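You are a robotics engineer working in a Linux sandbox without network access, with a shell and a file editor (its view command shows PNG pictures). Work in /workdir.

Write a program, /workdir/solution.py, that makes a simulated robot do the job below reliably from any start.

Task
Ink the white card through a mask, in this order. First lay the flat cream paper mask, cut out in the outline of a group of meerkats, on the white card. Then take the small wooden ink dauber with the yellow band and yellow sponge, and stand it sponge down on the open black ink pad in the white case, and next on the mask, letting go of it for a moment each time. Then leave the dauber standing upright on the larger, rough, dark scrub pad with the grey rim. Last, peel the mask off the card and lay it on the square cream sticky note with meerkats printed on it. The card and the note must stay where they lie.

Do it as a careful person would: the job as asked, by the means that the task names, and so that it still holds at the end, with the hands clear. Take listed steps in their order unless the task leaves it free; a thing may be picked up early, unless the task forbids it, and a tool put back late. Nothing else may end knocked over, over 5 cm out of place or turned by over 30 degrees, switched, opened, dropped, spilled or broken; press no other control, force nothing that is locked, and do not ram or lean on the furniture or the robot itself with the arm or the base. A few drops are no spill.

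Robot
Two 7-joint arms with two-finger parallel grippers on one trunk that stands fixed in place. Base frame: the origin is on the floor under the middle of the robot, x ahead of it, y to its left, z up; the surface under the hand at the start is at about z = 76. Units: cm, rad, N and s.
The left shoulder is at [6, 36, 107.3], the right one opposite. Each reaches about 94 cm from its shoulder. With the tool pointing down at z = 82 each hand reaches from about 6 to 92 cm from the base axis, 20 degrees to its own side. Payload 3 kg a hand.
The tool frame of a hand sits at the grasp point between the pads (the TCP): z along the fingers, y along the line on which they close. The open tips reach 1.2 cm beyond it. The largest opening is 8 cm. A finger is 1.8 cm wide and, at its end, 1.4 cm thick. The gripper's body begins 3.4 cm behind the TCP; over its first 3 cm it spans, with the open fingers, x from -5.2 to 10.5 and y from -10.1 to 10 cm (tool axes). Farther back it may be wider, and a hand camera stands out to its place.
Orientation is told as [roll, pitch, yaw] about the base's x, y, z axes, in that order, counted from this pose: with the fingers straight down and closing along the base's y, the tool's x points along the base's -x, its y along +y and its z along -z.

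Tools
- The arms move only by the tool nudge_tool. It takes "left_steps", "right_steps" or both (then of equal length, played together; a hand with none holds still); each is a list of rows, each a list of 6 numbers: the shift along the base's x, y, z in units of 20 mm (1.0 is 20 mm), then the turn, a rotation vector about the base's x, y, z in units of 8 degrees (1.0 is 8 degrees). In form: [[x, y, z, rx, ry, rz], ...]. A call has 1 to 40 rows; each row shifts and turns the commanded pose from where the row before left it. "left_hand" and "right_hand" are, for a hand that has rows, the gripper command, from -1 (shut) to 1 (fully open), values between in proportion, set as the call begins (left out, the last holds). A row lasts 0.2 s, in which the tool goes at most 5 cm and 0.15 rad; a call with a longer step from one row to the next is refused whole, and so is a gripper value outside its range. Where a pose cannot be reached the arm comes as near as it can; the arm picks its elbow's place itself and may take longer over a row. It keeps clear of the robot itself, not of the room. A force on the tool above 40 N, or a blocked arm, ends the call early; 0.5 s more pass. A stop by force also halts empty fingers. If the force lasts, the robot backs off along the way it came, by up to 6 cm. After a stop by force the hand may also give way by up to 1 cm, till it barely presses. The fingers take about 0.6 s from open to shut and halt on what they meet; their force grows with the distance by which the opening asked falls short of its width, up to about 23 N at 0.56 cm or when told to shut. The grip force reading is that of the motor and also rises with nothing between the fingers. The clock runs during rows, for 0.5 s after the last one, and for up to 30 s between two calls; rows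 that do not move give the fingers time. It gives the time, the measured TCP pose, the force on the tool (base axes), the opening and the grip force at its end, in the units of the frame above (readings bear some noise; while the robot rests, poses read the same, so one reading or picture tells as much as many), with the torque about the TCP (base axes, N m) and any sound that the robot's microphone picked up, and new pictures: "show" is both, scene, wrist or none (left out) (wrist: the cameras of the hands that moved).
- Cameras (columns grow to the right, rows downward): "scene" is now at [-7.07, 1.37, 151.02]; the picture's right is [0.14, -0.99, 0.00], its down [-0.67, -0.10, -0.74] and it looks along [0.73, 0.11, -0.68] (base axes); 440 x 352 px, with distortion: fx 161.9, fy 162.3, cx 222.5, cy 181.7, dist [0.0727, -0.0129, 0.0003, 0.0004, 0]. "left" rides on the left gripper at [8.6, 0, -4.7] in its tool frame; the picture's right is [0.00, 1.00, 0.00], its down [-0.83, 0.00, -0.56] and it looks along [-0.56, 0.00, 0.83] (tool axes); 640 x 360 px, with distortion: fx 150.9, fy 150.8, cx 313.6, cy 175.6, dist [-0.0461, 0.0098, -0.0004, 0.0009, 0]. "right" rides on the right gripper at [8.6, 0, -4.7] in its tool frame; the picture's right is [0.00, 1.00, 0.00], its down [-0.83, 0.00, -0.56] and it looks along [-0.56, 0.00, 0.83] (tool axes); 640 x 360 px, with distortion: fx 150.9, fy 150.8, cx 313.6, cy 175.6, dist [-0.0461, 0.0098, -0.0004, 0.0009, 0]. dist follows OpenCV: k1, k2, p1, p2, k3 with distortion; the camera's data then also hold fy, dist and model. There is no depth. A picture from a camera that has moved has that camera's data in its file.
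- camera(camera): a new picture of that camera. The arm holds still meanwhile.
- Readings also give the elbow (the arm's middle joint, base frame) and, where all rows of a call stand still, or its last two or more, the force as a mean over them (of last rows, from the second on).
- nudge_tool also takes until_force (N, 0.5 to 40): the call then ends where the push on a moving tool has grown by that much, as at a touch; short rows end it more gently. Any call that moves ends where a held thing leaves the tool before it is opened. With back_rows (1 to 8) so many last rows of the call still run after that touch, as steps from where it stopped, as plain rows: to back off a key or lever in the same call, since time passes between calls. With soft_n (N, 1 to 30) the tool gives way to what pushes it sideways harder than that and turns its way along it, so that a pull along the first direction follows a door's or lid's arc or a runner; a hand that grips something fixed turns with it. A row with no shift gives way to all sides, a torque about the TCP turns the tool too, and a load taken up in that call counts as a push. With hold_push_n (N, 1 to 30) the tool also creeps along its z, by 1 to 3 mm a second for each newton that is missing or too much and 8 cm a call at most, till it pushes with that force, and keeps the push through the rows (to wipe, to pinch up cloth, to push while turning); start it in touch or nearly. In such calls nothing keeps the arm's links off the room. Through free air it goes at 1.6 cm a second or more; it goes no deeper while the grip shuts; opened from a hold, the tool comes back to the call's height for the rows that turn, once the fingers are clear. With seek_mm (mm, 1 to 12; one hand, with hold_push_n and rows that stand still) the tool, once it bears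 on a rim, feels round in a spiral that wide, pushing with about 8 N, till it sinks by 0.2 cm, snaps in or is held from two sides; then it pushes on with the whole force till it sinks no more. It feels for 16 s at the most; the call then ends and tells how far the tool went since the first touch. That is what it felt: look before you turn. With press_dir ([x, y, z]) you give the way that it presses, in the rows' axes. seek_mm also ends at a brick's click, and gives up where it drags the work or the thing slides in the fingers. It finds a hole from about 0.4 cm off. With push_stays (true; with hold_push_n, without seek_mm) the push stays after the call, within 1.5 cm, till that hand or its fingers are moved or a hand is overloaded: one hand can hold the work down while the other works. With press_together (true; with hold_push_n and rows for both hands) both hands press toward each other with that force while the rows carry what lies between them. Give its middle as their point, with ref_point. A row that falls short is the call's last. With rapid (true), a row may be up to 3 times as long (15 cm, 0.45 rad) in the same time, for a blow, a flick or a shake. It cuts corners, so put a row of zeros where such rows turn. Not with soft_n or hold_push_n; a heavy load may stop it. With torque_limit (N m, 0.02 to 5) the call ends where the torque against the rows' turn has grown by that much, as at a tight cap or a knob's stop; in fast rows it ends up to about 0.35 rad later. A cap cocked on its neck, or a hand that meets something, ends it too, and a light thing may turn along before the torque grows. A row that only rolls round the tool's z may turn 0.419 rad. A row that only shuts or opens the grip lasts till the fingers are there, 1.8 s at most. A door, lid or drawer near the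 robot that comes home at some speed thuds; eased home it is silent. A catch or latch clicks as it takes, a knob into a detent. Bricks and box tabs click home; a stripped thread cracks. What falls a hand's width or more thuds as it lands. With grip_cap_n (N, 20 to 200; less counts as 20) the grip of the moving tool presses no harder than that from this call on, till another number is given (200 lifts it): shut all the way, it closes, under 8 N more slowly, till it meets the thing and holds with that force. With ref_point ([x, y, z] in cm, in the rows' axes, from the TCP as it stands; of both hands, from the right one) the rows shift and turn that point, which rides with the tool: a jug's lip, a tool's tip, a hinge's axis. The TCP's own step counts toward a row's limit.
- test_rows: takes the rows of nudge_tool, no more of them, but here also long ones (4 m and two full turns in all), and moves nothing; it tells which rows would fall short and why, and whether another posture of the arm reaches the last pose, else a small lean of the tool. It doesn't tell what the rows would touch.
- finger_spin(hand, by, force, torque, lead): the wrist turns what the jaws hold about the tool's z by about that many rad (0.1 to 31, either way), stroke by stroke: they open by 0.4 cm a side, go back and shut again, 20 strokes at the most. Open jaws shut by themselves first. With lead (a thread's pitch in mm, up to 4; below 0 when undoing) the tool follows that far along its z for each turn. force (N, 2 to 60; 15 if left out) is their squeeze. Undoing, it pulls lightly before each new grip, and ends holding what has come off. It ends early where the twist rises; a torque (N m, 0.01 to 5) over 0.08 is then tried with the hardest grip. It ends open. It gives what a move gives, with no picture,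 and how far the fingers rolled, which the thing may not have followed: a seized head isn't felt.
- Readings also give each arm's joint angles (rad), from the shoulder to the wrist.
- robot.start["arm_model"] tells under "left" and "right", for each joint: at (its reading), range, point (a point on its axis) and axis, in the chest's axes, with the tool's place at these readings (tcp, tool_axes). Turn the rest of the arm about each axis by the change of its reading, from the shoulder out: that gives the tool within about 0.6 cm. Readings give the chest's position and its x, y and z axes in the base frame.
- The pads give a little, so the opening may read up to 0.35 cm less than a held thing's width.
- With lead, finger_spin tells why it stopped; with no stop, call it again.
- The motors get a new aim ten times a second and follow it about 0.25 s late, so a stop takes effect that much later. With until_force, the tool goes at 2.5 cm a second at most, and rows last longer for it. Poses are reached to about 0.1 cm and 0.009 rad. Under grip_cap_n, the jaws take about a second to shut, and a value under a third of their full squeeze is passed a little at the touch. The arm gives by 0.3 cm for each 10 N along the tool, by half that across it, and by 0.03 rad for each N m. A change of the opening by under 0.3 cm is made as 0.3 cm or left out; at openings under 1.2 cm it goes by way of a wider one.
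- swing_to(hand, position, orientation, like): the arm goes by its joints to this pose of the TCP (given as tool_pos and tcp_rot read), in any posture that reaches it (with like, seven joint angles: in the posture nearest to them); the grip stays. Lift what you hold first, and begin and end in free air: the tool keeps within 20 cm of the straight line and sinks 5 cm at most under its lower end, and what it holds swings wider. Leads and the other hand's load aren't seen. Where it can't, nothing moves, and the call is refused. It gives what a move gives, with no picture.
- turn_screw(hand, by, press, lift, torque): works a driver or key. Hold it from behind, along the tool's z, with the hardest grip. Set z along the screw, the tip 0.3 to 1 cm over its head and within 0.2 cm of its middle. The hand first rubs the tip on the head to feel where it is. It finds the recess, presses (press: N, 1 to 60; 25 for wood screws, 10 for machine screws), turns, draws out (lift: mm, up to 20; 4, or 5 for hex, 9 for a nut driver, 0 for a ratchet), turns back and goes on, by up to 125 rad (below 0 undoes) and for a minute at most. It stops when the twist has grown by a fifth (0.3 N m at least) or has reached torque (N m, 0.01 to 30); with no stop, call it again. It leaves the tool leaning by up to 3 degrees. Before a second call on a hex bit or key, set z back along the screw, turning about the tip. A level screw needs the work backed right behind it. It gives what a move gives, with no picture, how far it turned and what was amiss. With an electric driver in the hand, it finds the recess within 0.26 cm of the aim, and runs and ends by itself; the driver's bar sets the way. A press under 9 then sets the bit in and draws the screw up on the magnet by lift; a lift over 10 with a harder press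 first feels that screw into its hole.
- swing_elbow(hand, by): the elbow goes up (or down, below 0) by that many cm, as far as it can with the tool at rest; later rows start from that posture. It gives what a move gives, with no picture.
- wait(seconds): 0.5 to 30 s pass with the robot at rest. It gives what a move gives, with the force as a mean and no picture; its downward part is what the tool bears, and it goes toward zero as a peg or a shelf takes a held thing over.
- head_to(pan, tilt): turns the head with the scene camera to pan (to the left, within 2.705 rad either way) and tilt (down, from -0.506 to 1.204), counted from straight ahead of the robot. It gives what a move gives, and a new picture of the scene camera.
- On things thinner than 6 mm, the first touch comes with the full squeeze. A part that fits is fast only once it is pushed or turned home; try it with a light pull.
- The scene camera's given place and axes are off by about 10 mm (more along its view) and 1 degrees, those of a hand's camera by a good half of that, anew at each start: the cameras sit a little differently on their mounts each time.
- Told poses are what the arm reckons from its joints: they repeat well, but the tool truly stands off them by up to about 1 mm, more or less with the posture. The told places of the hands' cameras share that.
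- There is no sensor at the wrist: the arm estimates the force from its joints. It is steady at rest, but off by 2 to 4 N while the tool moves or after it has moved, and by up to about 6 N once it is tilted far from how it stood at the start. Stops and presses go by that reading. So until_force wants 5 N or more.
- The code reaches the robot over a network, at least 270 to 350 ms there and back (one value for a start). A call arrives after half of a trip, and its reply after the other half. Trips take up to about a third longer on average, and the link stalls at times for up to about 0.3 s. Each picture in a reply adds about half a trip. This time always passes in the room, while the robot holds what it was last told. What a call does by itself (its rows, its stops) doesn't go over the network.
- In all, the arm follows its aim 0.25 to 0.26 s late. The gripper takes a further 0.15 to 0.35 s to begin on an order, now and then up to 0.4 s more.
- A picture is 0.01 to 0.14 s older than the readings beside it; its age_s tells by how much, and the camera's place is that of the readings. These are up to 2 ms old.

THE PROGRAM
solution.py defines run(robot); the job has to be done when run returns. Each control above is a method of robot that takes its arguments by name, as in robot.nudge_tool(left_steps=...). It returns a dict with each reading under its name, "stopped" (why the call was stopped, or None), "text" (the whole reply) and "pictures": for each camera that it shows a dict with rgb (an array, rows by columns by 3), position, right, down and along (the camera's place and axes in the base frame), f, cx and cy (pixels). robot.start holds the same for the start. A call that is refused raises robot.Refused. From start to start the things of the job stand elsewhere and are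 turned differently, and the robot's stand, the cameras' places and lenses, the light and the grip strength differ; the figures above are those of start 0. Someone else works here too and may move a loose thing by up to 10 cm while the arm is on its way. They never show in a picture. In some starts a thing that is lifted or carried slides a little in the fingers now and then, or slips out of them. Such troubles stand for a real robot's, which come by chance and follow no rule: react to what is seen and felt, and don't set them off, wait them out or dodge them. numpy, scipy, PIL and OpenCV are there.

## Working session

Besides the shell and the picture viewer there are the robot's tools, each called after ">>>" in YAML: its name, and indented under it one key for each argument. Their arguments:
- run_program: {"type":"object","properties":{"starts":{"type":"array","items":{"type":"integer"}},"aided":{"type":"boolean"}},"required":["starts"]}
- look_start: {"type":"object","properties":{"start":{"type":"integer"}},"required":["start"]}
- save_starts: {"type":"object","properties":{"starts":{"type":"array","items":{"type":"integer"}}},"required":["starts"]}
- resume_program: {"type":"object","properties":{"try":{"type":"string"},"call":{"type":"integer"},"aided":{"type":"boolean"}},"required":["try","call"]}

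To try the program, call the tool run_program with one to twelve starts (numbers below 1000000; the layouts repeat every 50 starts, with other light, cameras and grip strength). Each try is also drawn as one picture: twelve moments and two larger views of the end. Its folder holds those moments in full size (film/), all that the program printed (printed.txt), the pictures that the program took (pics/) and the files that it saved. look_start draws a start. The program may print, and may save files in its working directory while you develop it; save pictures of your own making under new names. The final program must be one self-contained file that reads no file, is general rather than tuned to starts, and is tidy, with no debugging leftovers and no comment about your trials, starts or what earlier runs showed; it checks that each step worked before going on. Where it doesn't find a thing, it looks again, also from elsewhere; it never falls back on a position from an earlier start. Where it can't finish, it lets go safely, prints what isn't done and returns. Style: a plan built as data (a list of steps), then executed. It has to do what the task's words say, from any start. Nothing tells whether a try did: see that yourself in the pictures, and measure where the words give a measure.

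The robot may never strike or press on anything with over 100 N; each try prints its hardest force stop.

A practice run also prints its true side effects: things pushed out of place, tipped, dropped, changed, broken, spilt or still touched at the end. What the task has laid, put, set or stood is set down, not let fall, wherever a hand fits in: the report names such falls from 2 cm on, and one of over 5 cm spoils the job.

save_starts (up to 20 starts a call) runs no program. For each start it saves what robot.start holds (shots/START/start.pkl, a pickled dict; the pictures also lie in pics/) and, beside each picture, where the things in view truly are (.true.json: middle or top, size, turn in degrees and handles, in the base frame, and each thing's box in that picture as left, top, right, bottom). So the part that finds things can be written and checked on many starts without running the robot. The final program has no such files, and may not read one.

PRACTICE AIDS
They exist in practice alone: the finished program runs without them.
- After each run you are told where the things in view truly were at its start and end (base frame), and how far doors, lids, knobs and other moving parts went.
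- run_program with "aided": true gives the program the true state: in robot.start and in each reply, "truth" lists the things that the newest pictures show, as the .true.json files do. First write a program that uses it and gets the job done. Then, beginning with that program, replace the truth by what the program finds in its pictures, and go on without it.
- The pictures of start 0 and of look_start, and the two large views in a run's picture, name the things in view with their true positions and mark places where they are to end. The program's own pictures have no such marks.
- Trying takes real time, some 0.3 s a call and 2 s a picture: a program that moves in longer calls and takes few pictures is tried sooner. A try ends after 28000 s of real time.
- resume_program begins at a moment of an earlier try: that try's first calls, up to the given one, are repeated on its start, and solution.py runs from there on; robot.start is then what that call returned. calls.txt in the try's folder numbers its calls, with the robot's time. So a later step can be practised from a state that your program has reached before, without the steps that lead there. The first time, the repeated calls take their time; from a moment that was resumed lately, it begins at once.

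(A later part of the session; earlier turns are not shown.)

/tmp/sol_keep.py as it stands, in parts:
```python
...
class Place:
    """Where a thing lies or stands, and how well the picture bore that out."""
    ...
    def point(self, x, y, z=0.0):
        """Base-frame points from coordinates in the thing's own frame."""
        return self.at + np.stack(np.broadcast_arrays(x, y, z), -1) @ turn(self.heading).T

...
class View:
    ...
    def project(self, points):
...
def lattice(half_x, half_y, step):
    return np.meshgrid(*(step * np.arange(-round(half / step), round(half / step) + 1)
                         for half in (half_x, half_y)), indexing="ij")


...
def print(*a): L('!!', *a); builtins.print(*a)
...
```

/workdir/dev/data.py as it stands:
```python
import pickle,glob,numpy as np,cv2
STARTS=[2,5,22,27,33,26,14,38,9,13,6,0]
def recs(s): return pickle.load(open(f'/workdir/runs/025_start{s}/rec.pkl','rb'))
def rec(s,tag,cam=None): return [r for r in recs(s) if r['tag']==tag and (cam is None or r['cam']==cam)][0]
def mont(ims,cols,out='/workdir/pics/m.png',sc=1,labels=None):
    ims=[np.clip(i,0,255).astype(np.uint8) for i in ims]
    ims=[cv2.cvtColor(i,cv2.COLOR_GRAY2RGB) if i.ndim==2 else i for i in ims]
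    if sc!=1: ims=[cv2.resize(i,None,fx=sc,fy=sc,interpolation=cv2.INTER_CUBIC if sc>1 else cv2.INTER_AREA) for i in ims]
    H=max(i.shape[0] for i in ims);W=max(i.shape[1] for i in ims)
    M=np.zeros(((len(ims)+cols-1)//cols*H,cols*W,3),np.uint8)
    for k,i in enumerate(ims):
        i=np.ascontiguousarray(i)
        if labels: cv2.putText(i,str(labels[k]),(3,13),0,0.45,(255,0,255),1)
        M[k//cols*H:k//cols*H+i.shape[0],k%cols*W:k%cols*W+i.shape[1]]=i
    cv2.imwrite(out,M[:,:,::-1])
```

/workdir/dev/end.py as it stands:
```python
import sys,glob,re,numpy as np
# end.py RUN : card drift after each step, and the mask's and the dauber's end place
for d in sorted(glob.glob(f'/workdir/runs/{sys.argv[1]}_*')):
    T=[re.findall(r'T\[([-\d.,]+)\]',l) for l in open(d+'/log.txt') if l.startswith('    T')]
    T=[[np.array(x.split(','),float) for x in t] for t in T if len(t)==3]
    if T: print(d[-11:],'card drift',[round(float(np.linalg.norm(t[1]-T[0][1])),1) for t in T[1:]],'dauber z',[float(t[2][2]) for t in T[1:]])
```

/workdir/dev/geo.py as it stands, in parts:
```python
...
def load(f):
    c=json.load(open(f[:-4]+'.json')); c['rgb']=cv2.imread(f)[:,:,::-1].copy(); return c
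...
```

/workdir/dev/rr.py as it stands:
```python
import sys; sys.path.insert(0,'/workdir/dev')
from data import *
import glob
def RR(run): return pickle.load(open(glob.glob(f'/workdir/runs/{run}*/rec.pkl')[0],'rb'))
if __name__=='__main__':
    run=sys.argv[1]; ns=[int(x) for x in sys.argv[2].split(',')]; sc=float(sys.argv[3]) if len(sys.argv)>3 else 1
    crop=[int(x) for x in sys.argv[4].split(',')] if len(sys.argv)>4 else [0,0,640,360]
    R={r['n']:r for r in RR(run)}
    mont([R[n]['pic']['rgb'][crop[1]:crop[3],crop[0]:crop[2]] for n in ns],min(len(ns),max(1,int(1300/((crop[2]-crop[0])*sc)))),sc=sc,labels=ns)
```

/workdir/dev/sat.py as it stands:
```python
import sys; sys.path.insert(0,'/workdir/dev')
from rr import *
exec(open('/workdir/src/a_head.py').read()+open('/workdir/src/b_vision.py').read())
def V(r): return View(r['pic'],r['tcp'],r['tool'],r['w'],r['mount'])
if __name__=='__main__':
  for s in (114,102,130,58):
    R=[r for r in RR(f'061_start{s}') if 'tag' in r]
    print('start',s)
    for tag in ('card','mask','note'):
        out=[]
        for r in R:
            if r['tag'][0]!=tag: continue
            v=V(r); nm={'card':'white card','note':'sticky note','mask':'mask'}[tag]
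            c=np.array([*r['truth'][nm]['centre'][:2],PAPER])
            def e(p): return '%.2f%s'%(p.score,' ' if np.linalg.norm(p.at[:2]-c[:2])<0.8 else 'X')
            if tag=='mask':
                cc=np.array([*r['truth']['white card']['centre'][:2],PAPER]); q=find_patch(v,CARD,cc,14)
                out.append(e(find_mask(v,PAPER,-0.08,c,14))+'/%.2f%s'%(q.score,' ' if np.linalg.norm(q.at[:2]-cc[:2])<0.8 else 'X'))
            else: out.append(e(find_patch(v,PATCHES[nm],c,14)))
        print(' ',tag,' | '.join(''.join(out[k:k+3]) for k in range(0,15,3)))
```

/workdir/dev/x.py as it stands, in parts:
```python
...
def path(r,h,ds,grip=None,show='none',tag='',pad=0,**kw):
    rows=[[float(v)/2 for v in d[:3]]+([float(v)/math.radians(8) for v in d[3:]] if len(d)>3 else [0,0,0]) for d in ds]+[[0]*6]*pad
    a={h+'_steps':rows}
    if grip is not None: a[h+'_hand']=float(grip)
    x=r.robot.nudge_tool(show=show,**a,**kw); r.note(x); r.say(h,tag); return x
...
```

```bash
cd /workdir; grep -v '^  \.' runs/055_start60/log.txt | cut -c1-150 | awk '/^#214/{f=1} f' | head -70; grep -E 'STOP|SOUND' runs/055_start60/log.txt | cut -c1-40,150-330 | tail -12; python3 dev/rr.py 055_start60 131,141,144,147,153,214 1.0
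```

```text
#214 spot dauber [31.03,15.82,76.00] 226.0 s0.82 FALLEN T[30.8,16.2,77.8] tilt 117
#221 straddle True 1.64
#223 gripped w1.74
#230 spot scrub pad [36.55,21.76,77.40] -0.0 s0.72 T[36.3,21.6,76.7] 
#242 spot dauber [34.29,22.30,77.40] -3.0 s0.94 FALLEN T[34.1,22.4,78.4] tilt 92
#245 spot scrub pad [36.55,21.76,77.40] -0.0 s0.70 T[36.3,21.6,76.7] 
!! leave the dauber on the scrub pad: the dauber does not stand on the scrub pad
#246 spot scrub pad [36.55,21.76,77.40] -0.0 s0.70 T[36.3,21.6,76.7] 
#249 spot dauber [34.33,22.29,77.40] -3.0 s0.90 FALLEN T[34.1,22.4,78.4] tilt 92
#255 straddle True 1.69
#266 straddle False 6.73
#282 spot dauber [34.23,22.33,77.40] -3.0 s0.90 FALLEN T[34.0,22.3,78.4] tilt 92
#288 straddle True 1.47
#300 spot dauber [37.76,10.11,76.00] 449.0 s0.93 FALLEN T[37.7,10.1,77.0] tilt 92
#304 straddle True 1.68
#306 gripped w1.68
#311 spot scrub pad [36.55,21.76,77.40] -0.0 s0.71 T[36.3,21.6,76.7] 
!! leave the dauber on the scrub pad: the dauber slipped out of the fingers
#314 spot scrub pad [36.55,21.76,77.40] -0.0 s0.71 T[36.3,21.6,76.7] 
#316 spot dauber none T[38.5,8.8,77.0] tilt 92
#318 spot dauber [38.54,8.35,76.00] 272.0 s0.94 FALLEN T[38.5,8.8,77.0] tilt 92
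#320 spot dauber [38.48,8.54,76.00] 269.0 s0.93 FALLEN T[38.5,8.8,77.0] tilt 92
#325 straddle True 1.64
#336 straddle True 1.65
#338 gripped w1.69
#343 spot scrub pad [36.55,21.76,77.40] -0.0 s0.72 T[36.3,21.6,76.7] 
#355 spot dauber [36.10,22.09,77.40] 0.0 s0.91 T[36.0,22.1,79.9] tilt 0
#358 spot scrub pad [36.55,21.76,77.40] -0.0 s0.71 T[36.3,21.6,76.7] 
    T[65.4,-5.9,76.4][63.9,-2.5,76.4,64.1,-9.2,76.4,67.1,-7.0,77.1,67.1,-5.9,77.1]77.1 T[66.1,-4.5,76.3][61.1,1.9,76.3,60.9,-10.8, T[36.0,22.1,79.9] t
== 358 lay the mask on the sticky note
#361 spot sticky note none T[63.8,-19.3,76.5]
#363 spot sticky note [63.73,-19.30,76.33] 3.0 s0.74 T[63.8,-19.3,76.5]
#365 spot sticky note [63.73,-19.30,76.33] 2.0 s0.75 T[63.8,-19.3,76.5]
#367 spot mask [65.30,-5.84,76.33] 1.3 s0.95 T[65.4,-5.9,76.4][
#369 spot white card [66.03,-4.32,76.33] -2.0 s0.65 T[66.1,-4.5,76.3][
#378 hover [65.35,-5.80,76.33] 1.6 s0.95 reach 1.66 T[65.4,-5.9,76.4][63.9,-2.5,76.4,64.1,-9.3,76.4,67.1,-7.0,77.1,67.1,-5.9,77.1]77.1
#390 took [62.70,-13.22,84.86] w0.13 T[61.9,-12.8,82.4][60.6,-9.5,81.8,61.1,-16.2,81.5,62.7,-14.0,84.1,62.7,-12.9,84.2]84.2
#392 spot sticky note [63.73,-19.30,76.33] 2.0 s0.76 T[63.8,-19.3,76.5]
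#402 spot sticky note [63.73,-19.30,76.33] 1.0 s0.77 T[63.8,-19.3,76.3]
    T[63.4,-19.4,76.5][62.1,-16.0,76.3,62.1,-22.7,76.3,64.5,-20.5,77.6,64.5,-19.4,77.5]77.6 T[66.1,-4.6,76.3][61.2,1.9,76.3,60.9,-10.8, T[36.0,22.1,79
  .126 t264 l3 [37.72,21.10,84.50] [-0.0left hand): the held thing left the tool; the commanded pose is now the measured one 
  .220 t441 l31 [29.60,14.27,77.46] [-0.t hand): the force on the tool changed by as much as was asked; the commanded pose now lies on the row's line, as far along as the tool got 
  .234 t471 l22 [36.48,21.77,82.20] [0.0eft hand): the force on the tool changed by as much as was asked; the commanded pose now lies on the row's line, as far along as the tool got 
  .254 t510 l31 [36.39,22.11,78.91] [0.0ft hand): the force on the tool changed by as much as was asked; the commanded pose now lies on the row's line, as far along as the tool got 
  .287 t575 l31 [34.22,22.32,78.70] [-0.t hand): the force on the tool changed by as much as was asked; the commanded pose now lies on the row's line, as far along as the tool got 
  .294 t590 l22 [37.93,10.04,77.41] [0.0eft hand): the force on the tool changed by as much as was asked; the commanded pose now lies on the row's line, as far along as the tool got 
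  .303 t609 l31 [37.74,12.20,77.48] [-0.left hand): the force on the tool changed by as much as was asked; the commanded pose now lies on the row's line, as far along as the tool got 
  .312 t626 l13 [36.69,19.25,88.07] [-0.left hand): the held thing left the tool; the commanded pose is now the measured one 
  .324 t653 l31 [38.48,6.49,77.47] [0.00hand): the force on the tool changed by as much as was asked; the commanded pose now lies on the row's line, as far along as the tool got 
  .335 t686 l31 [38.47,10.64,77.49] [-0.eft hand): the force on the tool changed by as much as was asked; the commanded pose now lies on the row's line, as far along as the tool got 
  .347 t712 l22 [36.56,21.78,81.85] [0.0ft hand): the force on the tool changed by as much as was asked; the commanded pose now lies on the row's line, as far along as the tool got 
  .373 t765 l17 [71.24,1.42,77.99] [-0.0and): the force on the tool changed by as much as was asked; the commanded pose now lies on the row's line, as far along as the tool got 
```

View /workdir/pics/m.png

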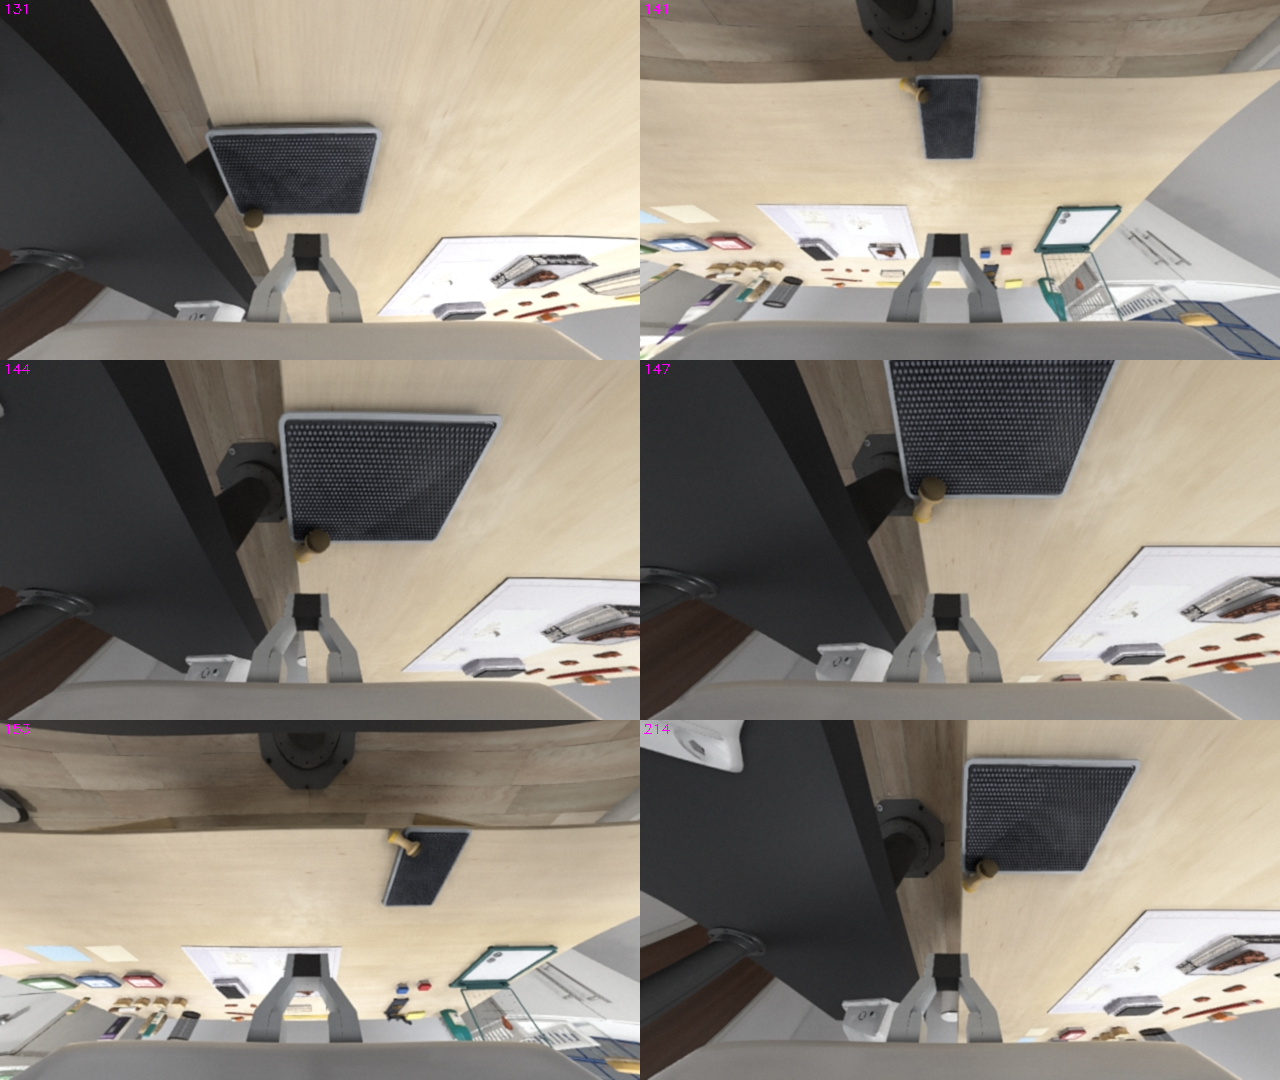

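```bash
cd /workdir; cat dev/moved.py; python3 dev/moved.py 2>&1 | tail -20; head -12 layouts.txt | cut -c1-220; cat dev/expo.py; cat dev/data.py | head -40
```

```text
import pickle,glob,sys,numpy as np
pat=sys.argv[1] if len(sys.argv)>1 else '0'
for f in sorted(glob.glob(f'/workdir/runs/{pat}*/rec.pkl')):
    try: R=pickle.load(open(f,'rb'))
    except Exception as e: continue
    last={}
    if not R or not isinstance(R[0],dict) or 'n' not in R[0]: continue
    out=[]
    for r in R:
        for k,t in (r.get('truth') or {}).items():
            if not t: continue
            c=np.array(t['centre'][:2])
            if k in last and np.linalg.norm(c-last[k][0])>1.5:
                first = k not in last.get('_m',set())
                if k in ('mask','dauber') and not first: pass
                else: out.append('%s %s->%s n%d..%d tcp %s->%s'%(k,last[k][0],c,last[k][1],r['n'],last[k][2].round(0),r['tcp'].round(0)))
                last.setdefault('_m',set()).add(k)
            last[k]=(c,r['n'],r['tcp'])
    o=[x for x in out if not x.startswith(('mask','dauber')) or int(x.split(' n')[1].split('..')[1].split()[0])-int(x.split(' n')[1].split('..')[0])<8]
    print(f.split('/')[-2],len(R),'; '.join(o))
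042_start33 48 
043_start17 19 
043_start2 18 
052_start52 50 
052_start67 50 
052_start82 45 
052_start87 47 
055_start51 46 
055_start54 49 
055_start55 45 
055_start56 50 
055_start57 47 
055_start58 99 
055_start59 53 
055_start60 92 
057_start58 16 
061_start102 64 
061_start114 63 
061_start130 62 
061_start58 66 
0 L [59.36, 10.16, 108.76] R [53.77, -34.5, 100.87] [0.145, 0.744] [-0.01, -0.01, 107.28]
    flat meerkat mask [51.4, -10.0, 76.0]   [[50.0, -6.6, 76.0], [50.0, -13.4, 76.0], [53.9, -11.2, 76.0], [54.1, -10.1, 76.0]] 76.0
    white stamped card [65.9, -4.5, 76.3]   [[60.8, 1.9, 76.3], [60.8, -10.8, 76.3], [71.0, -10.8, 76.3], [71.0, 1.9, 76.3]] 76.3
    stamped sticky note [63.8, -19.3, 76.5]   [[60.0, -15.5, 76.3], [60.0, -23.1, 76.3], [67.6, -23.1, 76.8], [67.5, -15.5, 76.8]] 76.8
    yellow ink dauber [63.8, -45.7, 78.5] -142.0 [2.1, 2.1, 5.0]  
    black ink pad [79.3, -26.2, 77.7] -84.0 [9.1, 10.4, 1.8]  
    stamp scrub pad [36.5, 32.1, 76.7] 49.0 [15.0, 10.5, 1.4]  
    grid paper pad [71.7, -12.1, 76.1] -90.0 [43.2, 27.9, 0.3]  
1 L [55.41, 28.88, 98.89] R [50.2, -16.21, 106.52] [0.147, 0.763] [0.01, 0.0, 107.32]
    flat meerkat mask [46.4, 5.0, 76.0]   [[45.0, 8.4, 76.0], [45.0, 1.6, 76.0], [48.9, 3.8, 76.0], [49.1, 4.9, 76.0]] 76.0
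    white stamped card [60.9, 10.6, 76.3]   [[55.8, 16.9, 76.3], [55.8, 4.2, 76.3], [66.0, 4.2, 76.3], [66.0, 16.9, 76.3]] 76.3
    stamped sticky note [58.8, -4.3, 76.5]   [[55.0, -0.5, 76.3], [55.0, -8.1, 76.3], [62.6, -8.0, 76.8], [62.5, -0.4, 76.8]] 76.8
import pickle,glob,json,os,numpy as np,cv2,sys
src=open('/workdir/src/a_head.py').read()+open('/workdir/src/b_vision.py').read()
exec(src)
rows=[]
for s in sorted(map(int,os.listdir('/workdir/shots'))):
    st=pickle.load(open(f'/workdir/shots/{s}/start.pkl','rb'))
    T={}
    for f in glob.glob(f'/workdir/shots/{s}/pics/*.true.json'):
        j=json.load(open(f)); j=j.get('things',j) if isinstance(j,dict) else j
        for t in j: T[t['name']]=t
    card=np.array(T['white stamped card']['centre']) if 'white stamped card' in T else None
    if card is None: continue
    for c in ('left','right'):
        tcp=np.array(st[c+'_tool_pos']); tool=Rotation.from_euler('xyz',st[c+'_tcp_rot']).as_matrix()@FINGERS_DOWN
        v=View(st['pictures'][c],tcp,tool,8,None)
        P=Place(np.array([card[0],card[1],76])).point(*lattice(12,45,0.5)).reshape(-1,3)
        P=P[(P[:,1]>card[1]+16)|(P[:,1]<card[1]-32)]
        px=v.project(P); ok=v.clear(px); px=px[ok].astype(int)
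        im=st['pictures'][c]['rgb'][px[:,1],px[:,0]].astype(float)
        w=im[(im[:,0]>1.12*im[:,2])&(im[:,1]>1.05*im[:,2])]
        if len(w)>200: rows.append((np.percentile(w[:,2],85),s,c,np.percentile(w,85,axis=0).round()))
rows.sort(key=lambda r:-r[0])
print(len(rows)); print(np.percentile([r[0] for r in rows],[0,5,25,50,75,90,95,100]))
for r in rows[:22]+rows[-8:]: print(r[1],r[2],r[3],end='; ')
print([ (r[1],r[2],r[0]) for r in rows if r[1] in (58,2,22,14)])
import pickle,glob,numpy as np,cv2
STARTS=[2,5,22,27,33,26,14,38,9,13,6,0]
def recs(s): return pickle.load(open(f'/workdir/runs/025_start{s}/rec.pkl','rb'))
def rec(s,tag,cam=None): return [r for r in recs(s) if r['tag']==tag and (cam is None or r['cam']==cam)][0]
def mont(ims,cols,out='/workdir/pics/m.png',sc=1,labels=None):
    ims=[np.clip(i,0,255).astype(np.uint8) for i in ims]
    ims=[cv2.cvtColor(i,cv2.COLOR_GRAY2RGB) if i.ndim==2 else i for i in ims]
    if sc!=1: ims=[cv2.resize(i,None,fx=sc,fy=sc,interpolation=cv2.INTER_CUBIC if sc>1 else cv2.INTER_AREA) for i in ims]
    H=max(i.shape[0] for i in ims);W=max(i.shape[1] for i in ims)
    M=np.zeros(((len(ims)+cols-1)//cols*H,cols*W,3),np.uint8)
    for k,i in enumerate(ims):
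        i=np.ascontiguousarray(i)
        if labels: cv2.putText(i,str(labels[k]),(3,13),0,0.45,(255,0,255),1)
        M[k//cols*H:k//cols*H+i.shape[0],k%cols*W:k%cols*W+i.shape[1]]=i
    cv2.imwrite(out,M[:,:,::-1])
```

```bash
cd /workdir; cat > dev/mv2.py <<'E'
import pickle,glob,sys,numpy as np,re
for f in sorted(glob.glob(f'/workdir/runs/{sys.argv[1] if len(sys.argv)>1 else "0"}*/rec.pkl')):
    try: R=pickle.load(open(f,'rb'))
    except Exception: continue
    if not R or not isinstance(R[0],dict) or 'n' not in R[0]: continue
    try: log=open(f.replace('rec.pkl','log.txt')).read()
    except: continue
    g=re.search(r'#(\d+) gripped',log); t=re.search(r'#(\d+) tab',log)
    lim={'dauber':int(g.group(1)) if g else 1e9,'mask':int(t.group(1)) if t else 1e9}
    out=[]
    for k in ('mask','dauber','ink pad','scrub pad','white card','sticky note'):
        C=[(r['n'],np.array(r['truth'][k]['centre'][:2])) for r in R if (r.get('truth') or {}).get(k) and r['n']<lim.get(k,1e9)]
        for a,b in zip(C,C[1:]):
            if np.linalg.norm(a[1]-b[1])>1.0: out.append(f'{k} {a}->{b}')
    if out: print(f.split('/')[-2],out)
E
python3 dev/mv2.py; ls runs/*/rec.pkl | wc -l; python3 - <<'E'
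import re,numpy as np
T=open('/workdir/layouts.txt').read()
for nm in ('flat meerkat mask','white stamped card','stamped sticky note','yellow ink dauber','black ink pad','stamp scrub pad'):
    P=np.array([[float(x) for x in m.split(',')] for m in re.findall(nm+r' \[([-\d., ]+)\]',T)])
    print(nm,len(P),P.min(0),P.max(0),'L dist',np.hypot(P[:,0]-6,P[:,1]-36).round(0).min(),np.hypot(P[:,0]-6,P[:,1]-36).round(0).max(),'R dist',np.hypot(P[:,0]-6,P[:,1]+36).round(0).min(),np.hypot(P[:,0]-6,P[:,1]+36).round(0).max())
    if 'scrub' in nm or 'dauber' in nm: print(' '.join('(%.0f,%.0f)'%tuple(p[:2]) for p in P))
E
```

```text
027_start3 ['dauber (88, array([ 34.3, -23.3]))->(97, array([ 59.8, -13.1]))']
030_start0 ['dauber (66, array([ 63.8, -45.7]))->(73, array([ 79.7, -23.4]))', 'dauber (73, array([ 79.7, -23.4]))->(82, array([ 79.7, -26.3]))', 'dauber (86, array([ 79.7, -26.3]))->(93, array([66.2, -1.6]))', 'dauber (93, array([66.2, -1.6]))->(102, array([66.2, -4.5]))', 'dauber (118, array([66.2, -4.5]))->(125, array([36.7, 29.4]))', 'dauber (125, array([36.7, 29.4]))->(134, array([36.5, 32.2]))', 'white card (145, array([66.1, -4.4]))->(153, array([64. , -4.3]))', 'white card (153, array([64. , -4.3]))->(156, array([ 63.4, -15.7]))', 'white card (156, array([ 63.4, -15.7]))->(158, array([ 66.4, -15.7]))', 'white card (158, array([ 66.4, -15.7]))->(160, array([ 60.4, -16.7]))', 'white card (160, array([ 60.4, -16.7]))->(162, array([ 68.4, -14.6]))', 'white card (162, array([ 68.4, -14.6]))->(164, array([ 63.5, -15.6]))', 'white card (164, array([ 63.5, -15.6]))->(166, array([61.4,  4.6]))', 'white card (166, array([61.4,  4.6]))->(168, array([ 61.5, -11.4]))', 'white card (168, array([ 61.5, -11.4]))->(170, array([ 63.5, -15.8]))', 'white card (170, array([ 63.5, -15.8]))->(172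, array([ 66.3, -15.7]))', 'white card (172, array([ 66.3, -15.7]))->(174, array([ 60.4, -16.7]))', 'white card (174, array([ 60.4, -16.7]))->(176, array([ 68.4, -14.7]))', 'white card (176, array([ 68.4, -14.7]))->(178, array([ 63.4, -15.7]))', 'white card (178, array([ 63.4, -15.7]))->(180, array([61.5, 18.7]))', 'white card (180, array([61.5, 18.7]))->(182, array([ 61.5, -27.4]))', 'white card (182, array([ 61.5, -27.4]))->(184, array([47.5,  4.6]))', 'white card (184, array([47.5,  4.6]))->(186, array([ 47.5, -11.4]))', 'white card (186, array([ 47.5, -11.4]))->(188, array([ 63.6, -15.7]))', 'white card (188, array([ 63.6, -15.7]))->(190, array([ 66.7, -15.7]))', 'white card (190, array([ 66.7, -15.7]))->(192, array([ 60.6, -16.7]))', 'white card (192, array([ 60.6, -16.7]))->(194, array([ 68.6, -14.7]))', 'white card (194, array([ 68.6, -14.7]))->(196, array([ 63.6, -15.7]))', 'white card (196, array([ 63.6, -15.7]))->(198, array([47.4, 18.8]))', 'white card (198, array([47.4, 18.8]))->(200, array([ 47.5, -27.3]))', 'white card (200, array([ 47.5, -27.3]))->(202, array([73.5,  4.7]))', 'white card (202, array([73.5,  4.7]))->(204, array([ 73.5, -11.3]))', 'white card (204, array([ 73.5, -11.3]))->(206, array([ 63.2, -15.7]))', 'white card (206, array([ 63.2, -15.7]))->(208, array([ 66.3, -15.7]))', 'white card (208, array([ 66.3, -15.7]))->(210, array([ 60.2, -16.7]))', 'white card (210, array([ 60.2, -16.7]))->(212, array([ 68.2, -14.7]))', 'white card (212, array([ 68.2, -14.7]))->(214, array([ 63.3, -15.7]))', 'white card (214, array([ 63.3, -15.7]))->(216, array([67.4, 13.8]))', 'white card (216, array([67.4, 13.8]))->(218, array([ 73.5, -27.4]))', 'white card (218, array([ 73.5, -27.4]))->(221, array([ 72.3, -27.2]))']
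030_start14 ['dauber (66, array([ 23.6, -10.3]))->(73, array([69.8, -8.3]))', 'dauber (73, array([69.8, -8.3]))->(82, array([ 69.7, -11.2]))', 'dauber (86, array([ 69.7, -11.2]))->(93, array([56.2, 13.6]))', 'dauber (93, array([56.2, 13.6]))->(102, array([56.3, 10.4]))', 'dauber (118, array([56.3, 10.4]))->(127, array([58.3, 26.6]))']
030_start2 ['dauber (22, array([ 59.1, -16.9]))->(36, array([ 53.4, -24.1]))', 'dauber (80, array([ 53.4, -24.1]))->(87, array([ 83.1, -18.7]))', 'dauber (87, array([ 83.1, -18.7]))->(96, array([ 83.6, -21.4]))', 'dauber (100, array([ 83.6, -21.4]))->(107, array([71.3,  3.4]))', 'dauber (107, array([71.3,  3.4]))->(116, array([71.4,  0.4]))', 'dauber (141, array([71.4,  0.4]))->(148, array([44.5, 26.3]))', 'dauber (148, array([44.5, 26.3]))->(157, array([44.4, 29.3]))', 'white card (193, array([71. ,  0.6]))->(201, array([68.7,  0.5]))', 'white card (201, array([68.7,  0.5]))->(204, array([ 68. , -10.8]))', 'white card (204, array([ 68. , -10.8]))->(206, array([ 71.2, -10.8]))', 'white card (206, array([ 71.2, -10.8]))->(208, array([ 65.1, -11.9]))', 'white card (208, array([ 65.1, -11.9]))->(210, array([73.1, -9.8]))', 'white card (210, array([73.1, -9.8]))->(212, array([ 68.1, -10.9]))', 'white card (212, array([ 68.1, -10.9]))->(214, array([61.3,  4.4]))', 'white card (214, array([61.3,  4.4]))->(216, array([ 61.4, -11.6]))', 'white card (216, array([ 61.4, -11.6]))->(218, array([61.3, 18.5]))', 'white card (218, array([61.3, 18.5]))->(220, array([ 61.2, -27.6]))', 'white card (220, array([ 61.2, -27.6]))->(222, array([47.4,  4.5]))', 'white card (222, array([47.4,  4.5]))->(224, array([ 47.4, -11.5]))', 'white card (224, array([ 47.4, -11.5]))->(226, array([47.3, 18.3]))', 'white card (226, array([47.3, 18.3]))->(228, array([ 47.4, -27.6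]))', 'white card (228, array([ 47.4, -27.6]))->(230, array([73.4,  4.6]))', 'white card (230, array([73.4,  4.6]))->(232, array([ 73.4, -11.6]))', 'white card (232, array([ 73.4, -11.6]))->(234, array([67.3, 13.6]))', 'white card (234, array([67.3, 13.6]))->(236, array([ 73.5, -27.5]))']
030_start22 ['dauber (62, array([ 39. , -39.5]))->(69, array([ 69.8, -18. ]))', 'dauber (69, array([ 69.8, -18. ]))->(78, array([ 69.7, -21.3]))', 'dauber (82, array([ 69.7, -21.3]))->(89, array([55.9,  3.7]))', 'dauber (89, array([55.9,  3.7]))->(98, array([55.4,  0.9]))', 'dauber (114, array([55.4,  0.9]))->(121, array([33.5, 12.9]))', 'dauber (121, array([33.5, 12.9]))->(130, array([33.4, 15.9]))', 'white card (141, array([55.7,  0.6]))->(149, array([53.8,  0.7]))', 'white card (149, array([53.8,  0.7]))->(152, array([ 53.4, -10.8]))', 'white card (152, array([ 53.4, -10.8]))->(154, array([ 56.6, -10.8]))', 'white card (154, array([ 56.6, -10.8]))->(156, array([ 50.5, -11.7]))', 'white card (156, array([ 50.5, -11.7]))->(158, array([58.5, -9.8]))', 'white card (158, array([58.5, -9.8]))->(160, array([ 53.5, -10.7]))', 'white card (160, array([ 53.5, -10.7]))->(162, array([61.4,  4.3]))', 'white card (162, array([61.4,  4.3]))->(164, array([ 61.5, -11.6]))', 'white card (164, array([ 61.5, -11.6]))->(166, array([61.5, 18.3]))', 'white card (166, array([61.5, 18.3]))->(168, array([ 61.5, -27.6]))', 'white card (168, array([ 61.5, -27.6]))->(170, array([47.5,  4.3]))', 'white card (170, array([47.5,  4.3]))->(172, array([ 47.5, -11.7]))', 'white card (172, array([ 47.5, -11.7]))->(174, array([47.4, 18.3]))', 'white card (174, array([47.4, 18.3]))->(176, array([ 47.5, -27.7]))', 'white card (176, array([ 47.5, -27.7]))->(178, array([73.5,  4.3]))', 'white card (178, array([73.5,  4.3]))->(180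, array([ 73.5, -11.6]))', 'white card (180, array([ 73.5, -11.6]))->(182, array([ 53.3, -10.7]))', 'white card (182, array([ 53.3, -10.7]))->(184, array([ 56.3, -10.8]))', 'white card (184, array([ 56.3, -10.8]))->(186, array([ 50.4, -11.7]))', 'white card (186, array([ 50.4, -11.7]))->(188, array([58.3, -9.7]))', 'white card (188, array([58.3, -9.7]))->(190, array([ 53.4, -10.8]))', 'white card (190, array([ 53.4, -10.8]))->(192, array([67.3, 13.5]))', 'white card (192, array([67.3, 13.5]))->(194, array([71.3,  8.2]))', 'white card (194, array([71.3,  8.2]))->(196, array([72.,  7.]))', 'white card (196, array([72.,  7.]))->(198, array([70.9,  8.7]))', 'white card (198, array([70.9,  8.7]))->(200, array([72.1,  6.9]))', 'white card (200, array([72.1,  6.9]))->(202, array([71.3,  8.1]))', 'white card (202, array([71.3,  8.1]))->(204, array([ 73.6, -27.7]))', 'white card (204, array([ 73.6, -27.7]))->(207, array([ 72.1, -28.1]))']
030_start33 ['dauber (22, array([ 41. , -13.4]))->(33, array([ 46.9, -32.2]))']
030_start5 ['dauber (63, array([ 50.5, -23.4]))->(70, array([ 74.7, -18.3]))', 'dauber (70, array([ 74.7, -18.3]))->(79, array([ 74.6, -21.2]))', 'dauber (83, array([ 74.6, -21.2]))->(90, array([61.1,  3.4]))', 'dauber (90, array([61.1,  3.4]))->(99, array([61.1,  0.4]))', 'dauber (124, array([61.1,  0.4]))->(131, array([59.7, 21.3]))', 'dauber (131, array([59.7, 21.3]))->(140, array([59.8, 24.2]))']
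037_start0 ['white card (183, array([65.7, -4.1]))->(194, array([65.2, -5.1]))', 'white card (211, array([65.1, -5.1]))->(220, array([66.3, -5.1]))']
037_start14 ['white card (166, array([56.8, 11. ]))->(175, array([56.3, 10.1]))']
54
flat meerkat mask 40 [ 41.4 -15.   76. ] [56.4  5.  76. ] L dist 47.0 65.0 R dist 46.0 59.0
white stamped card 40 [55.9 -9.4 76.3] [70.9 10.6 76.3] L dist 56.0 74.0 R dist 61.0 75.0
stamped sticky note 40 [ 53.8 -24.3  76.5] [68.8 -4.3 76.5] L dist 63.0 80.0 R dist 52.0 66.0
yellow ink dauber 40 [ 22.2 -45.7  78.5] [63.8  6.6 78.5] L dist 40.0 100.0 R dist 17.0 59.0
(64,-46) (41,-25) (59,-17) (34,-23) (40,-25) (50,-23) (34,7) (37,-37) (31,-10) (34,-9) (47,-27) (23,-3) (34,-13) (25,-14) (24,-10) (39,-40) (33,-11) (29,-29) (22,-4) (46,-17) (37,-14) (35,-1) (39,-40) (34,-18) (37,-16) (51,-25) (35,-32) (43,-14) (23,-11) (37,-28) (34,-26) (33,-3) (23,-33) (41,-13) (32,-7) (40,-8) (38,-44) (24,-17) (38,-44) (30,-5)
black ink pad 40 [ 69.3 -31.2  77.7] [ 84.3 -11.2  77.7] L dist 79.0 97.0 R dist 65.0 80.0
stamp scrub pad 40 [24.5 10.2 76.6] [59.7 42.2 76.7] L dist 25.0 55.0 R dist 50.0 87.0
(36,32) (51,34) (44,29) (31,42) (29,16) (60,24) (43,42) (34,35) (40,38) (54,29) (36,22) (35,14) (36,12) (57,30) (51,36) (44,30) (41,28) (33,37) (34,22) (34,31) (39,16) (40,40) (34,16) (56,25) (40,33) (25,10) (33,31) (50,33) (38,34) (55,36) (45,27) (30,21) (27,19) (30,23) (24,10) (37,14) (42,33) (44,38) (32,13) (40,13)
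```

```bash
cd /workdir; cat > dev/nb.py <<'E'
import sys; sys.path.insert(0,'/workdir/dev')
from sat import *
import re
ims=[];lab=[]
for run in sys.argv[1].split(','):
    d=glob.glob(f'/workdir/runs/{run}*')[0]
    log=open(d+'/log.txt').read()
    S=re.findall(r'#(\d+) spot sticky note \[([-\d.,]+)\] ([-\d.]+)',log)
    R={r['n']:r for r in RR(run)}
    took=int(re.findall(r'#(\d+) took',log)[-1])
    S0=[s for s in S if int(s[0])<took]
    for n,c,h in (S0[-1],S[-1]):
        v=V(R[int(n)]); p=Place(np.array(c.split(','),float),math.radians(float(h)))
        px=v.project(p.point(*lattice(4.5,4.5,0.045))).astype(np.float32)
        im=cv2.remap(v.picture['rgb'],px[...,0],px[...,1],cv2.INTER_CUBIC).astype(float)
        m=np.median(im,(0,1)); ims.append((im/m-1)*500+170); lab.append(run[-2:]+' %d'%m.mean())
mont(ims,6,labels=lab)
E
python3 dev/nb.py 052_start52,052_start67,052_start82,052_start87,055_start51,055_start54,055_start55,055_start56,055_start57,055_start59,055_start60
```

```text
(no output)
```

View /workdir/pics/m.png

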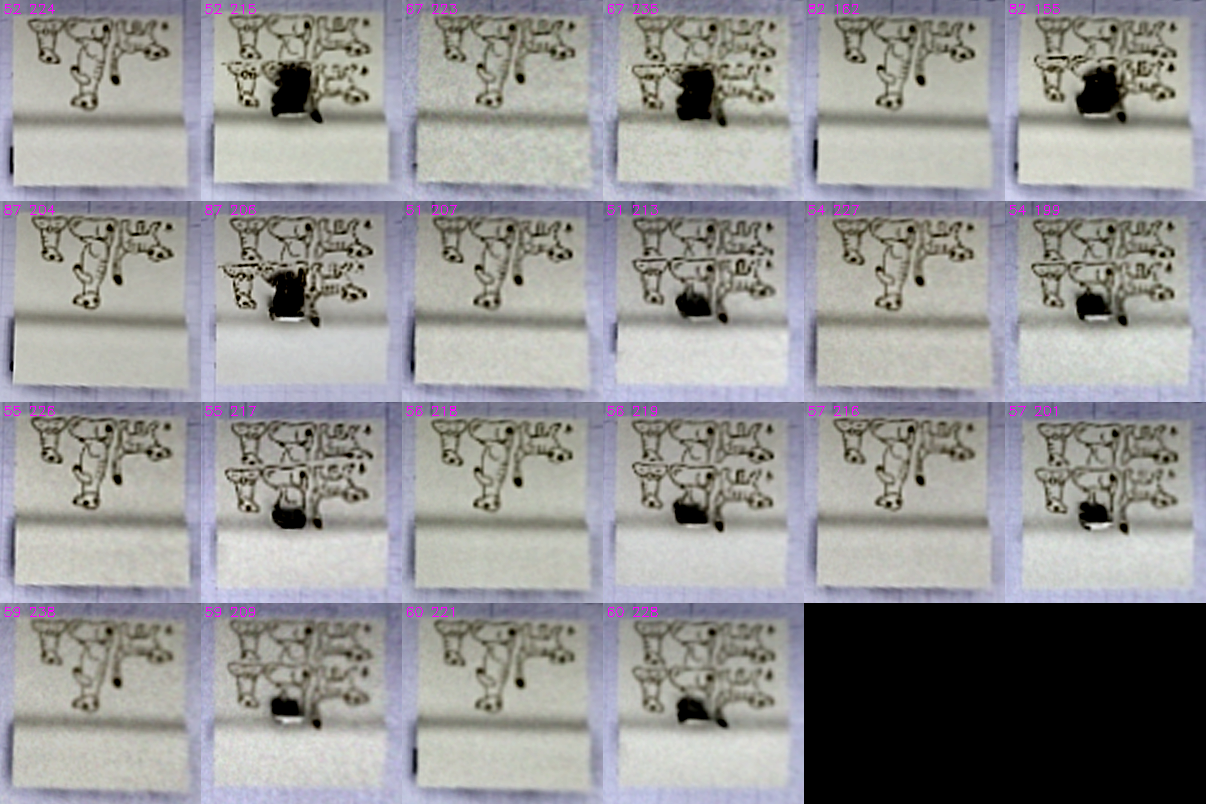

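```bash
cd /workdir; cat > dev/cb.py <<'E'
import sys; sys.path.insert(0,'/workdir/dev')
from sat import *
import re
ims=[];lab=[]
for run in sys.argv[1].split(','):
    d=glob.glob(f'/workdir/runs/{run}*')[0]
    log=open(d+'/log.txt').read()
    S=re.findall(r'#(\d+) spot white card \[([-\d.,]+)\] ([-\d.]+)',log)
    R=RR(run); N={r['n']:r for r in R}
    took=int(re.findall(r'#(\d+) took',log)[-1])
    n,c,h=S[-1]
    for r in (N[int(n)],[r for r in R if r['n']>took][0]):
        v=V(r); p=Place(np.array(c.split(','),float),math.radians(float(h)))
        px=v.project(p.point(*lattice(6,7,0.07))).astype(np.float32)
        im=cv2.remap(v.picture['rgb'],px[...,0],px[...,1],cv2.INTER_CUBIC).astype(float)
        m=np.median(im,(0,1)); ims.append((im/m-1)*300+170); lab.append(run[-2:]+' %d'%r['n'])
mont(ims,6,labels=lab)
E
python3 dev/cb.py 052_start52,052_start67,052_start82,052_start87,055_start51,055_start54,055_start55,055_start56,055_start57
```

```text
(no output)
```

View /workdir/pics/m.png

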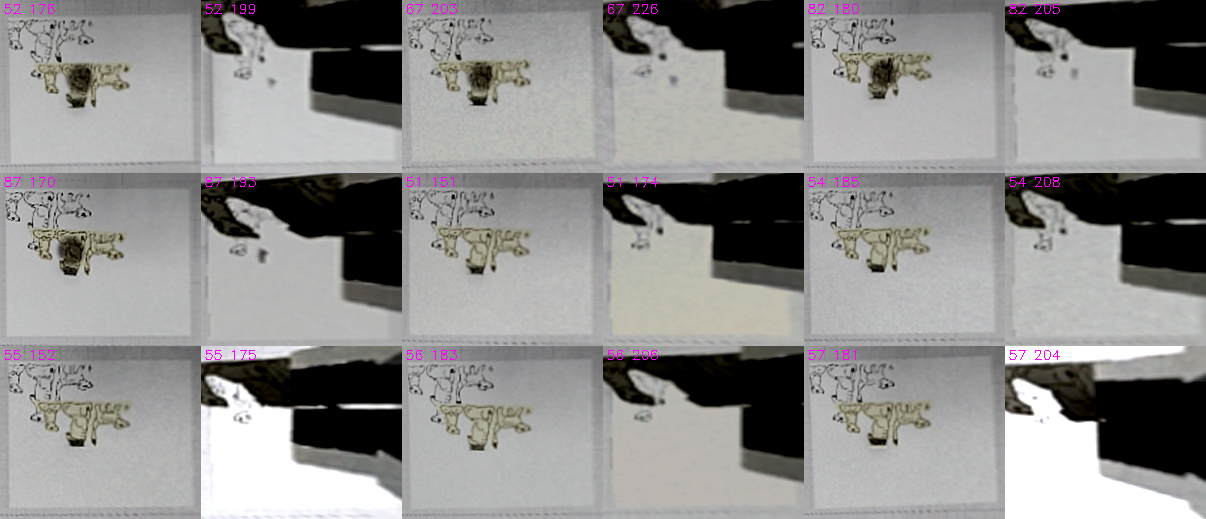

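```bash
cd /workdir; for r in 052 053 054 055; do python3 dev/end.py $r; done; for r in 053 054; do grep -n -A14 'stand the dauber on the mask' runs/${r}_start52/log.txt | head -0; grep -E 'STOP' runs/${r}_start52/log.txt | cut -c1-110; diff <(sed -n '/def dip/,/def look_from/p;/def set_down/,/def straddle/p' runs/${r}_start52/solution.py) <(sed -n '/def dip/,/def look_from/p' src/c_hand.py; sed -n '/def set_down/,/def straddle/p' src/d_job.py); done; grep -B3 -A12 'STOP' runs/052_start52/log.txt | grep -E '^  \.(9[0-9]|10[0-9]) ' | cut -c1-100
```

```text
052_start52 card drift [0.0, 0.0, 0.7, 0.7, 0.8] dauber z [78.5, 81.1, 78.9, 79.9, 79.9]
052_start67 card drift [0.2, 0.2, 0.4, 0.4, 0.5] dauber z [78.5, 81.1, 78.9, 79.9, 79.9]
052_start82 card drift [0.3, 0.3, 0.3, 0.3, 0.3] dauber z [78.5, 81.1, 78.9, 79.9, 79.9]
052_start87 card drift [0.1, 0.1, 0.1, 0.1, 0.2] dauber z [78.5, 81.1, 78.9, 79.9, 79.9]
055_start51 card drift [0.3, 0.3, 0.3, 0.3, 0.3] dauber z [78.5, 81.1, 78.9, 79.9, 79.9]
055_start54 card drift [0.4, 0.4, 0.4, 0.4, 0.4] dauber z [78.5, 81.1, 78.9, 79.9, 79.9]
055_start55 card drift [0.3, 0.3, 0.3, 0.3, 0.2] dauber z [78.5, 81.1, 78.9, 79.9, 79.9]
055_start56 card drift [0.3, 0.3, 0.3, 0.3, 0.4] dauber z [78.5, 81.1, 78.9, 79.9, 79.9]
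055_start57 card drift [0.4, 0.4, 0.4, 0.4, 0.4] dauber z [78.5, 81.1, 78.9, 79.9, 79.9]
055_start58 card drift [0.0] dauber z [78.5]
055_start59 card drift [0.4, 0.4, 0.5, 0.4, 0.4] dauber z [78.5, 81.1, 78.9, 79.9, 79.9]
055_start60 card drift [0.2, 0.2, 0.2, 0.2, 0.3] dauber z [78.5, 81.1, 78.9, 79.9, 79.9]
0a1,20
>     def dip(self, depth):
>         """Sink by `depth`, or less if something is felt, and come up a little at once."""
>         self.play([-depth / 12 * UP] * 12 + [np.zeros(3), 0.15 * UP], until_force=5, back_rows=1)
> 
>     def look_from(self, point, yaw):
>     def set_down(self, foot, leeway=0.8):
>         """Lower the dauber till it bears, `leeway` below its foot at the most, and draw back."""
>         hand, (lean, height) = self.hand, self.grasp
>         tool = hand.stance(foot, lean)
>         hand.arrive(foot + (height + 1.6) * UP, tool)
>         if abs(foot[2] - PAPER) < 0.1:
>             hand.dip(1.45)              # paper slides away under the least push
>         else:
>             hand.touch(1.6 + leeway, ease=0.1)
>         hand.release(hand.opening + 0.8, min(hand.opening + 3.2, 8.0))
>         self.seen[DAUBER] = Place(foot)
>         hand.move(hand.at - 3.0 * tool[:, 2], pace=1.0)
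>         hand.rise(foot[2] + 8.5)
> 
>     def straddle(self, point, tool, opening):
0a1,20
>     def dip(self, depth):
>         """Sink by `depth`, or less if something is felt, and come up a little at once."""
>         self.play([-depth / 12 * UP] * 12 + [np.zeros(3), 0.15 * UP], until_force=5, back_rows=1)
> 
>     def look_from(self, point, yaw):
>     def set_down(self, foot, leeway=0.8):
>         """Lower the dauber till it bears, `leeway` below its foot at the most, and draw back."""
>         hand, (lean, height) = self.hand, self.grasp
>         tool = hand.stance(foot, lean)
>         hand.arrive(foot + (height + 1.6) * UP, tool)
>         if abs(foot[2] - PAPER) < 0.1:
>             hand.dip(1.45)              # paper slides away under the least push
>         else:
>             hand.touch(1.6 + leeway, ease=0.1)
>         hand.release(hand.opening + 0.8, min(hand.opening + 3.2, 8.0))
>         self.seen[DAUBER] = Place(foot)
>         hand.move(hand.at - 3.0 * tool[:, 2], pace=1.0)
>         hand.rise(foot[2] + 8.5)
> 
>     def straddle(self, point, tool, opening):
  .90 t180 r2 [83.61,-21.56,84.14] [0.002,-0.005,1.569] F[0,0,3] w1.78 g38 q[0.0,1.1,0.3,0.9,-0.3,1.
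  .91 t185 r22 [83.69,-21.54,82.57] [0.002,-0.003,1.569] F[-2,-2,3] w1.78 g38 q[0.0,1.2,0.3,0.9,-0.3
  .92 t186 r2 [83.57,-21.60,82.69] [0.002,-0.003,1.569] F[-1,-2,3] w1.78 g38 q[0.0,1.2,0.3,0.9,-0.3,
  .93 t188 r4 [83.57,-21.57,82.70] [0.002,-0.004,1.576] F[-1,-3,3] w2.57 g0 q[0.0,1.2,0.3,0.9,-0.3,1
  .94 t190 r4 [83.57,-21.57,82.70] [0.002,-0.004,1.576] F[-1,-3,3] w4.97 g0 q[0.0,1.2,0.3,0.9,-0.3,1
  .95 t192 r3 [83.60,-21.60,85.64] [0.004,-0.005,1.576] F[-1,-2,1] w4.97 g0 q[0.0,1.1,0.3,0.9,-0.3,1
  .96 t193 r2 [83.60,-21.59,87.14] [0.002,-0.005,1.576] F[-1,-3,1] w4.97 g0 q[0.0,1.1,0.3,0.9,-0.3,1
  .97 t194 r1 [83.59,-21.57,87.13] [0.002,-0.004,1.576] F[-1,-3,1] w4.97 g0 q[0.0,1.1,0.3,0.9,-0.3,1
  .98 t196 r2 [83.07,-18.74,90.09] [0.000,0.002,1.567] F[0,-3,1] w4.97 g0 q[0.1,1.1,0.3,0.9,-0.3,1.2
  .99 t196 r1 [83.09,-18.65,90.09] [0.000,0.000,1.569] F[1,-1,2] w4.97 g0 q[0.1,1.1,0.3,0.9,-0.3,1.2Traceback (most recent call last):
  File "/workdir/dev/end.py", line 4, in <module>
    T=[re.findall(r'T\[([-\d.,]+)\]',l) for l in open(d+'/log.txt') if l.startswith('    T')]
                                                 ~~~~^^^^^^^^^^^^^^
FileNotFoundError: [Errno 2] No such file or directory: '/workdir/runs/053_start52/log.txt'
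Traceback (most recent call last):
  File "/workdir/dev/end.py", line 4, in <module>
    T=[re.findall(r'T\[([-\d.,]+)\]',l) for l in open(d+'/log.txt') if l.startswith('    T')]
                                                 ~~~~^^^^^^^^^^^^^^
FileNotFoundError: [Errno 2] No such file or directory: '/workdir/runs/054_start52/log.txt'
grep: runs/053_start52/log.txt: No such file or directory
grep: runs/053_start52/log.txt: No such file or directory
grep: runs/054_start52/log.txt: No such file or directory
grep: runs/054_start52/log.txt: No such file or directory
```

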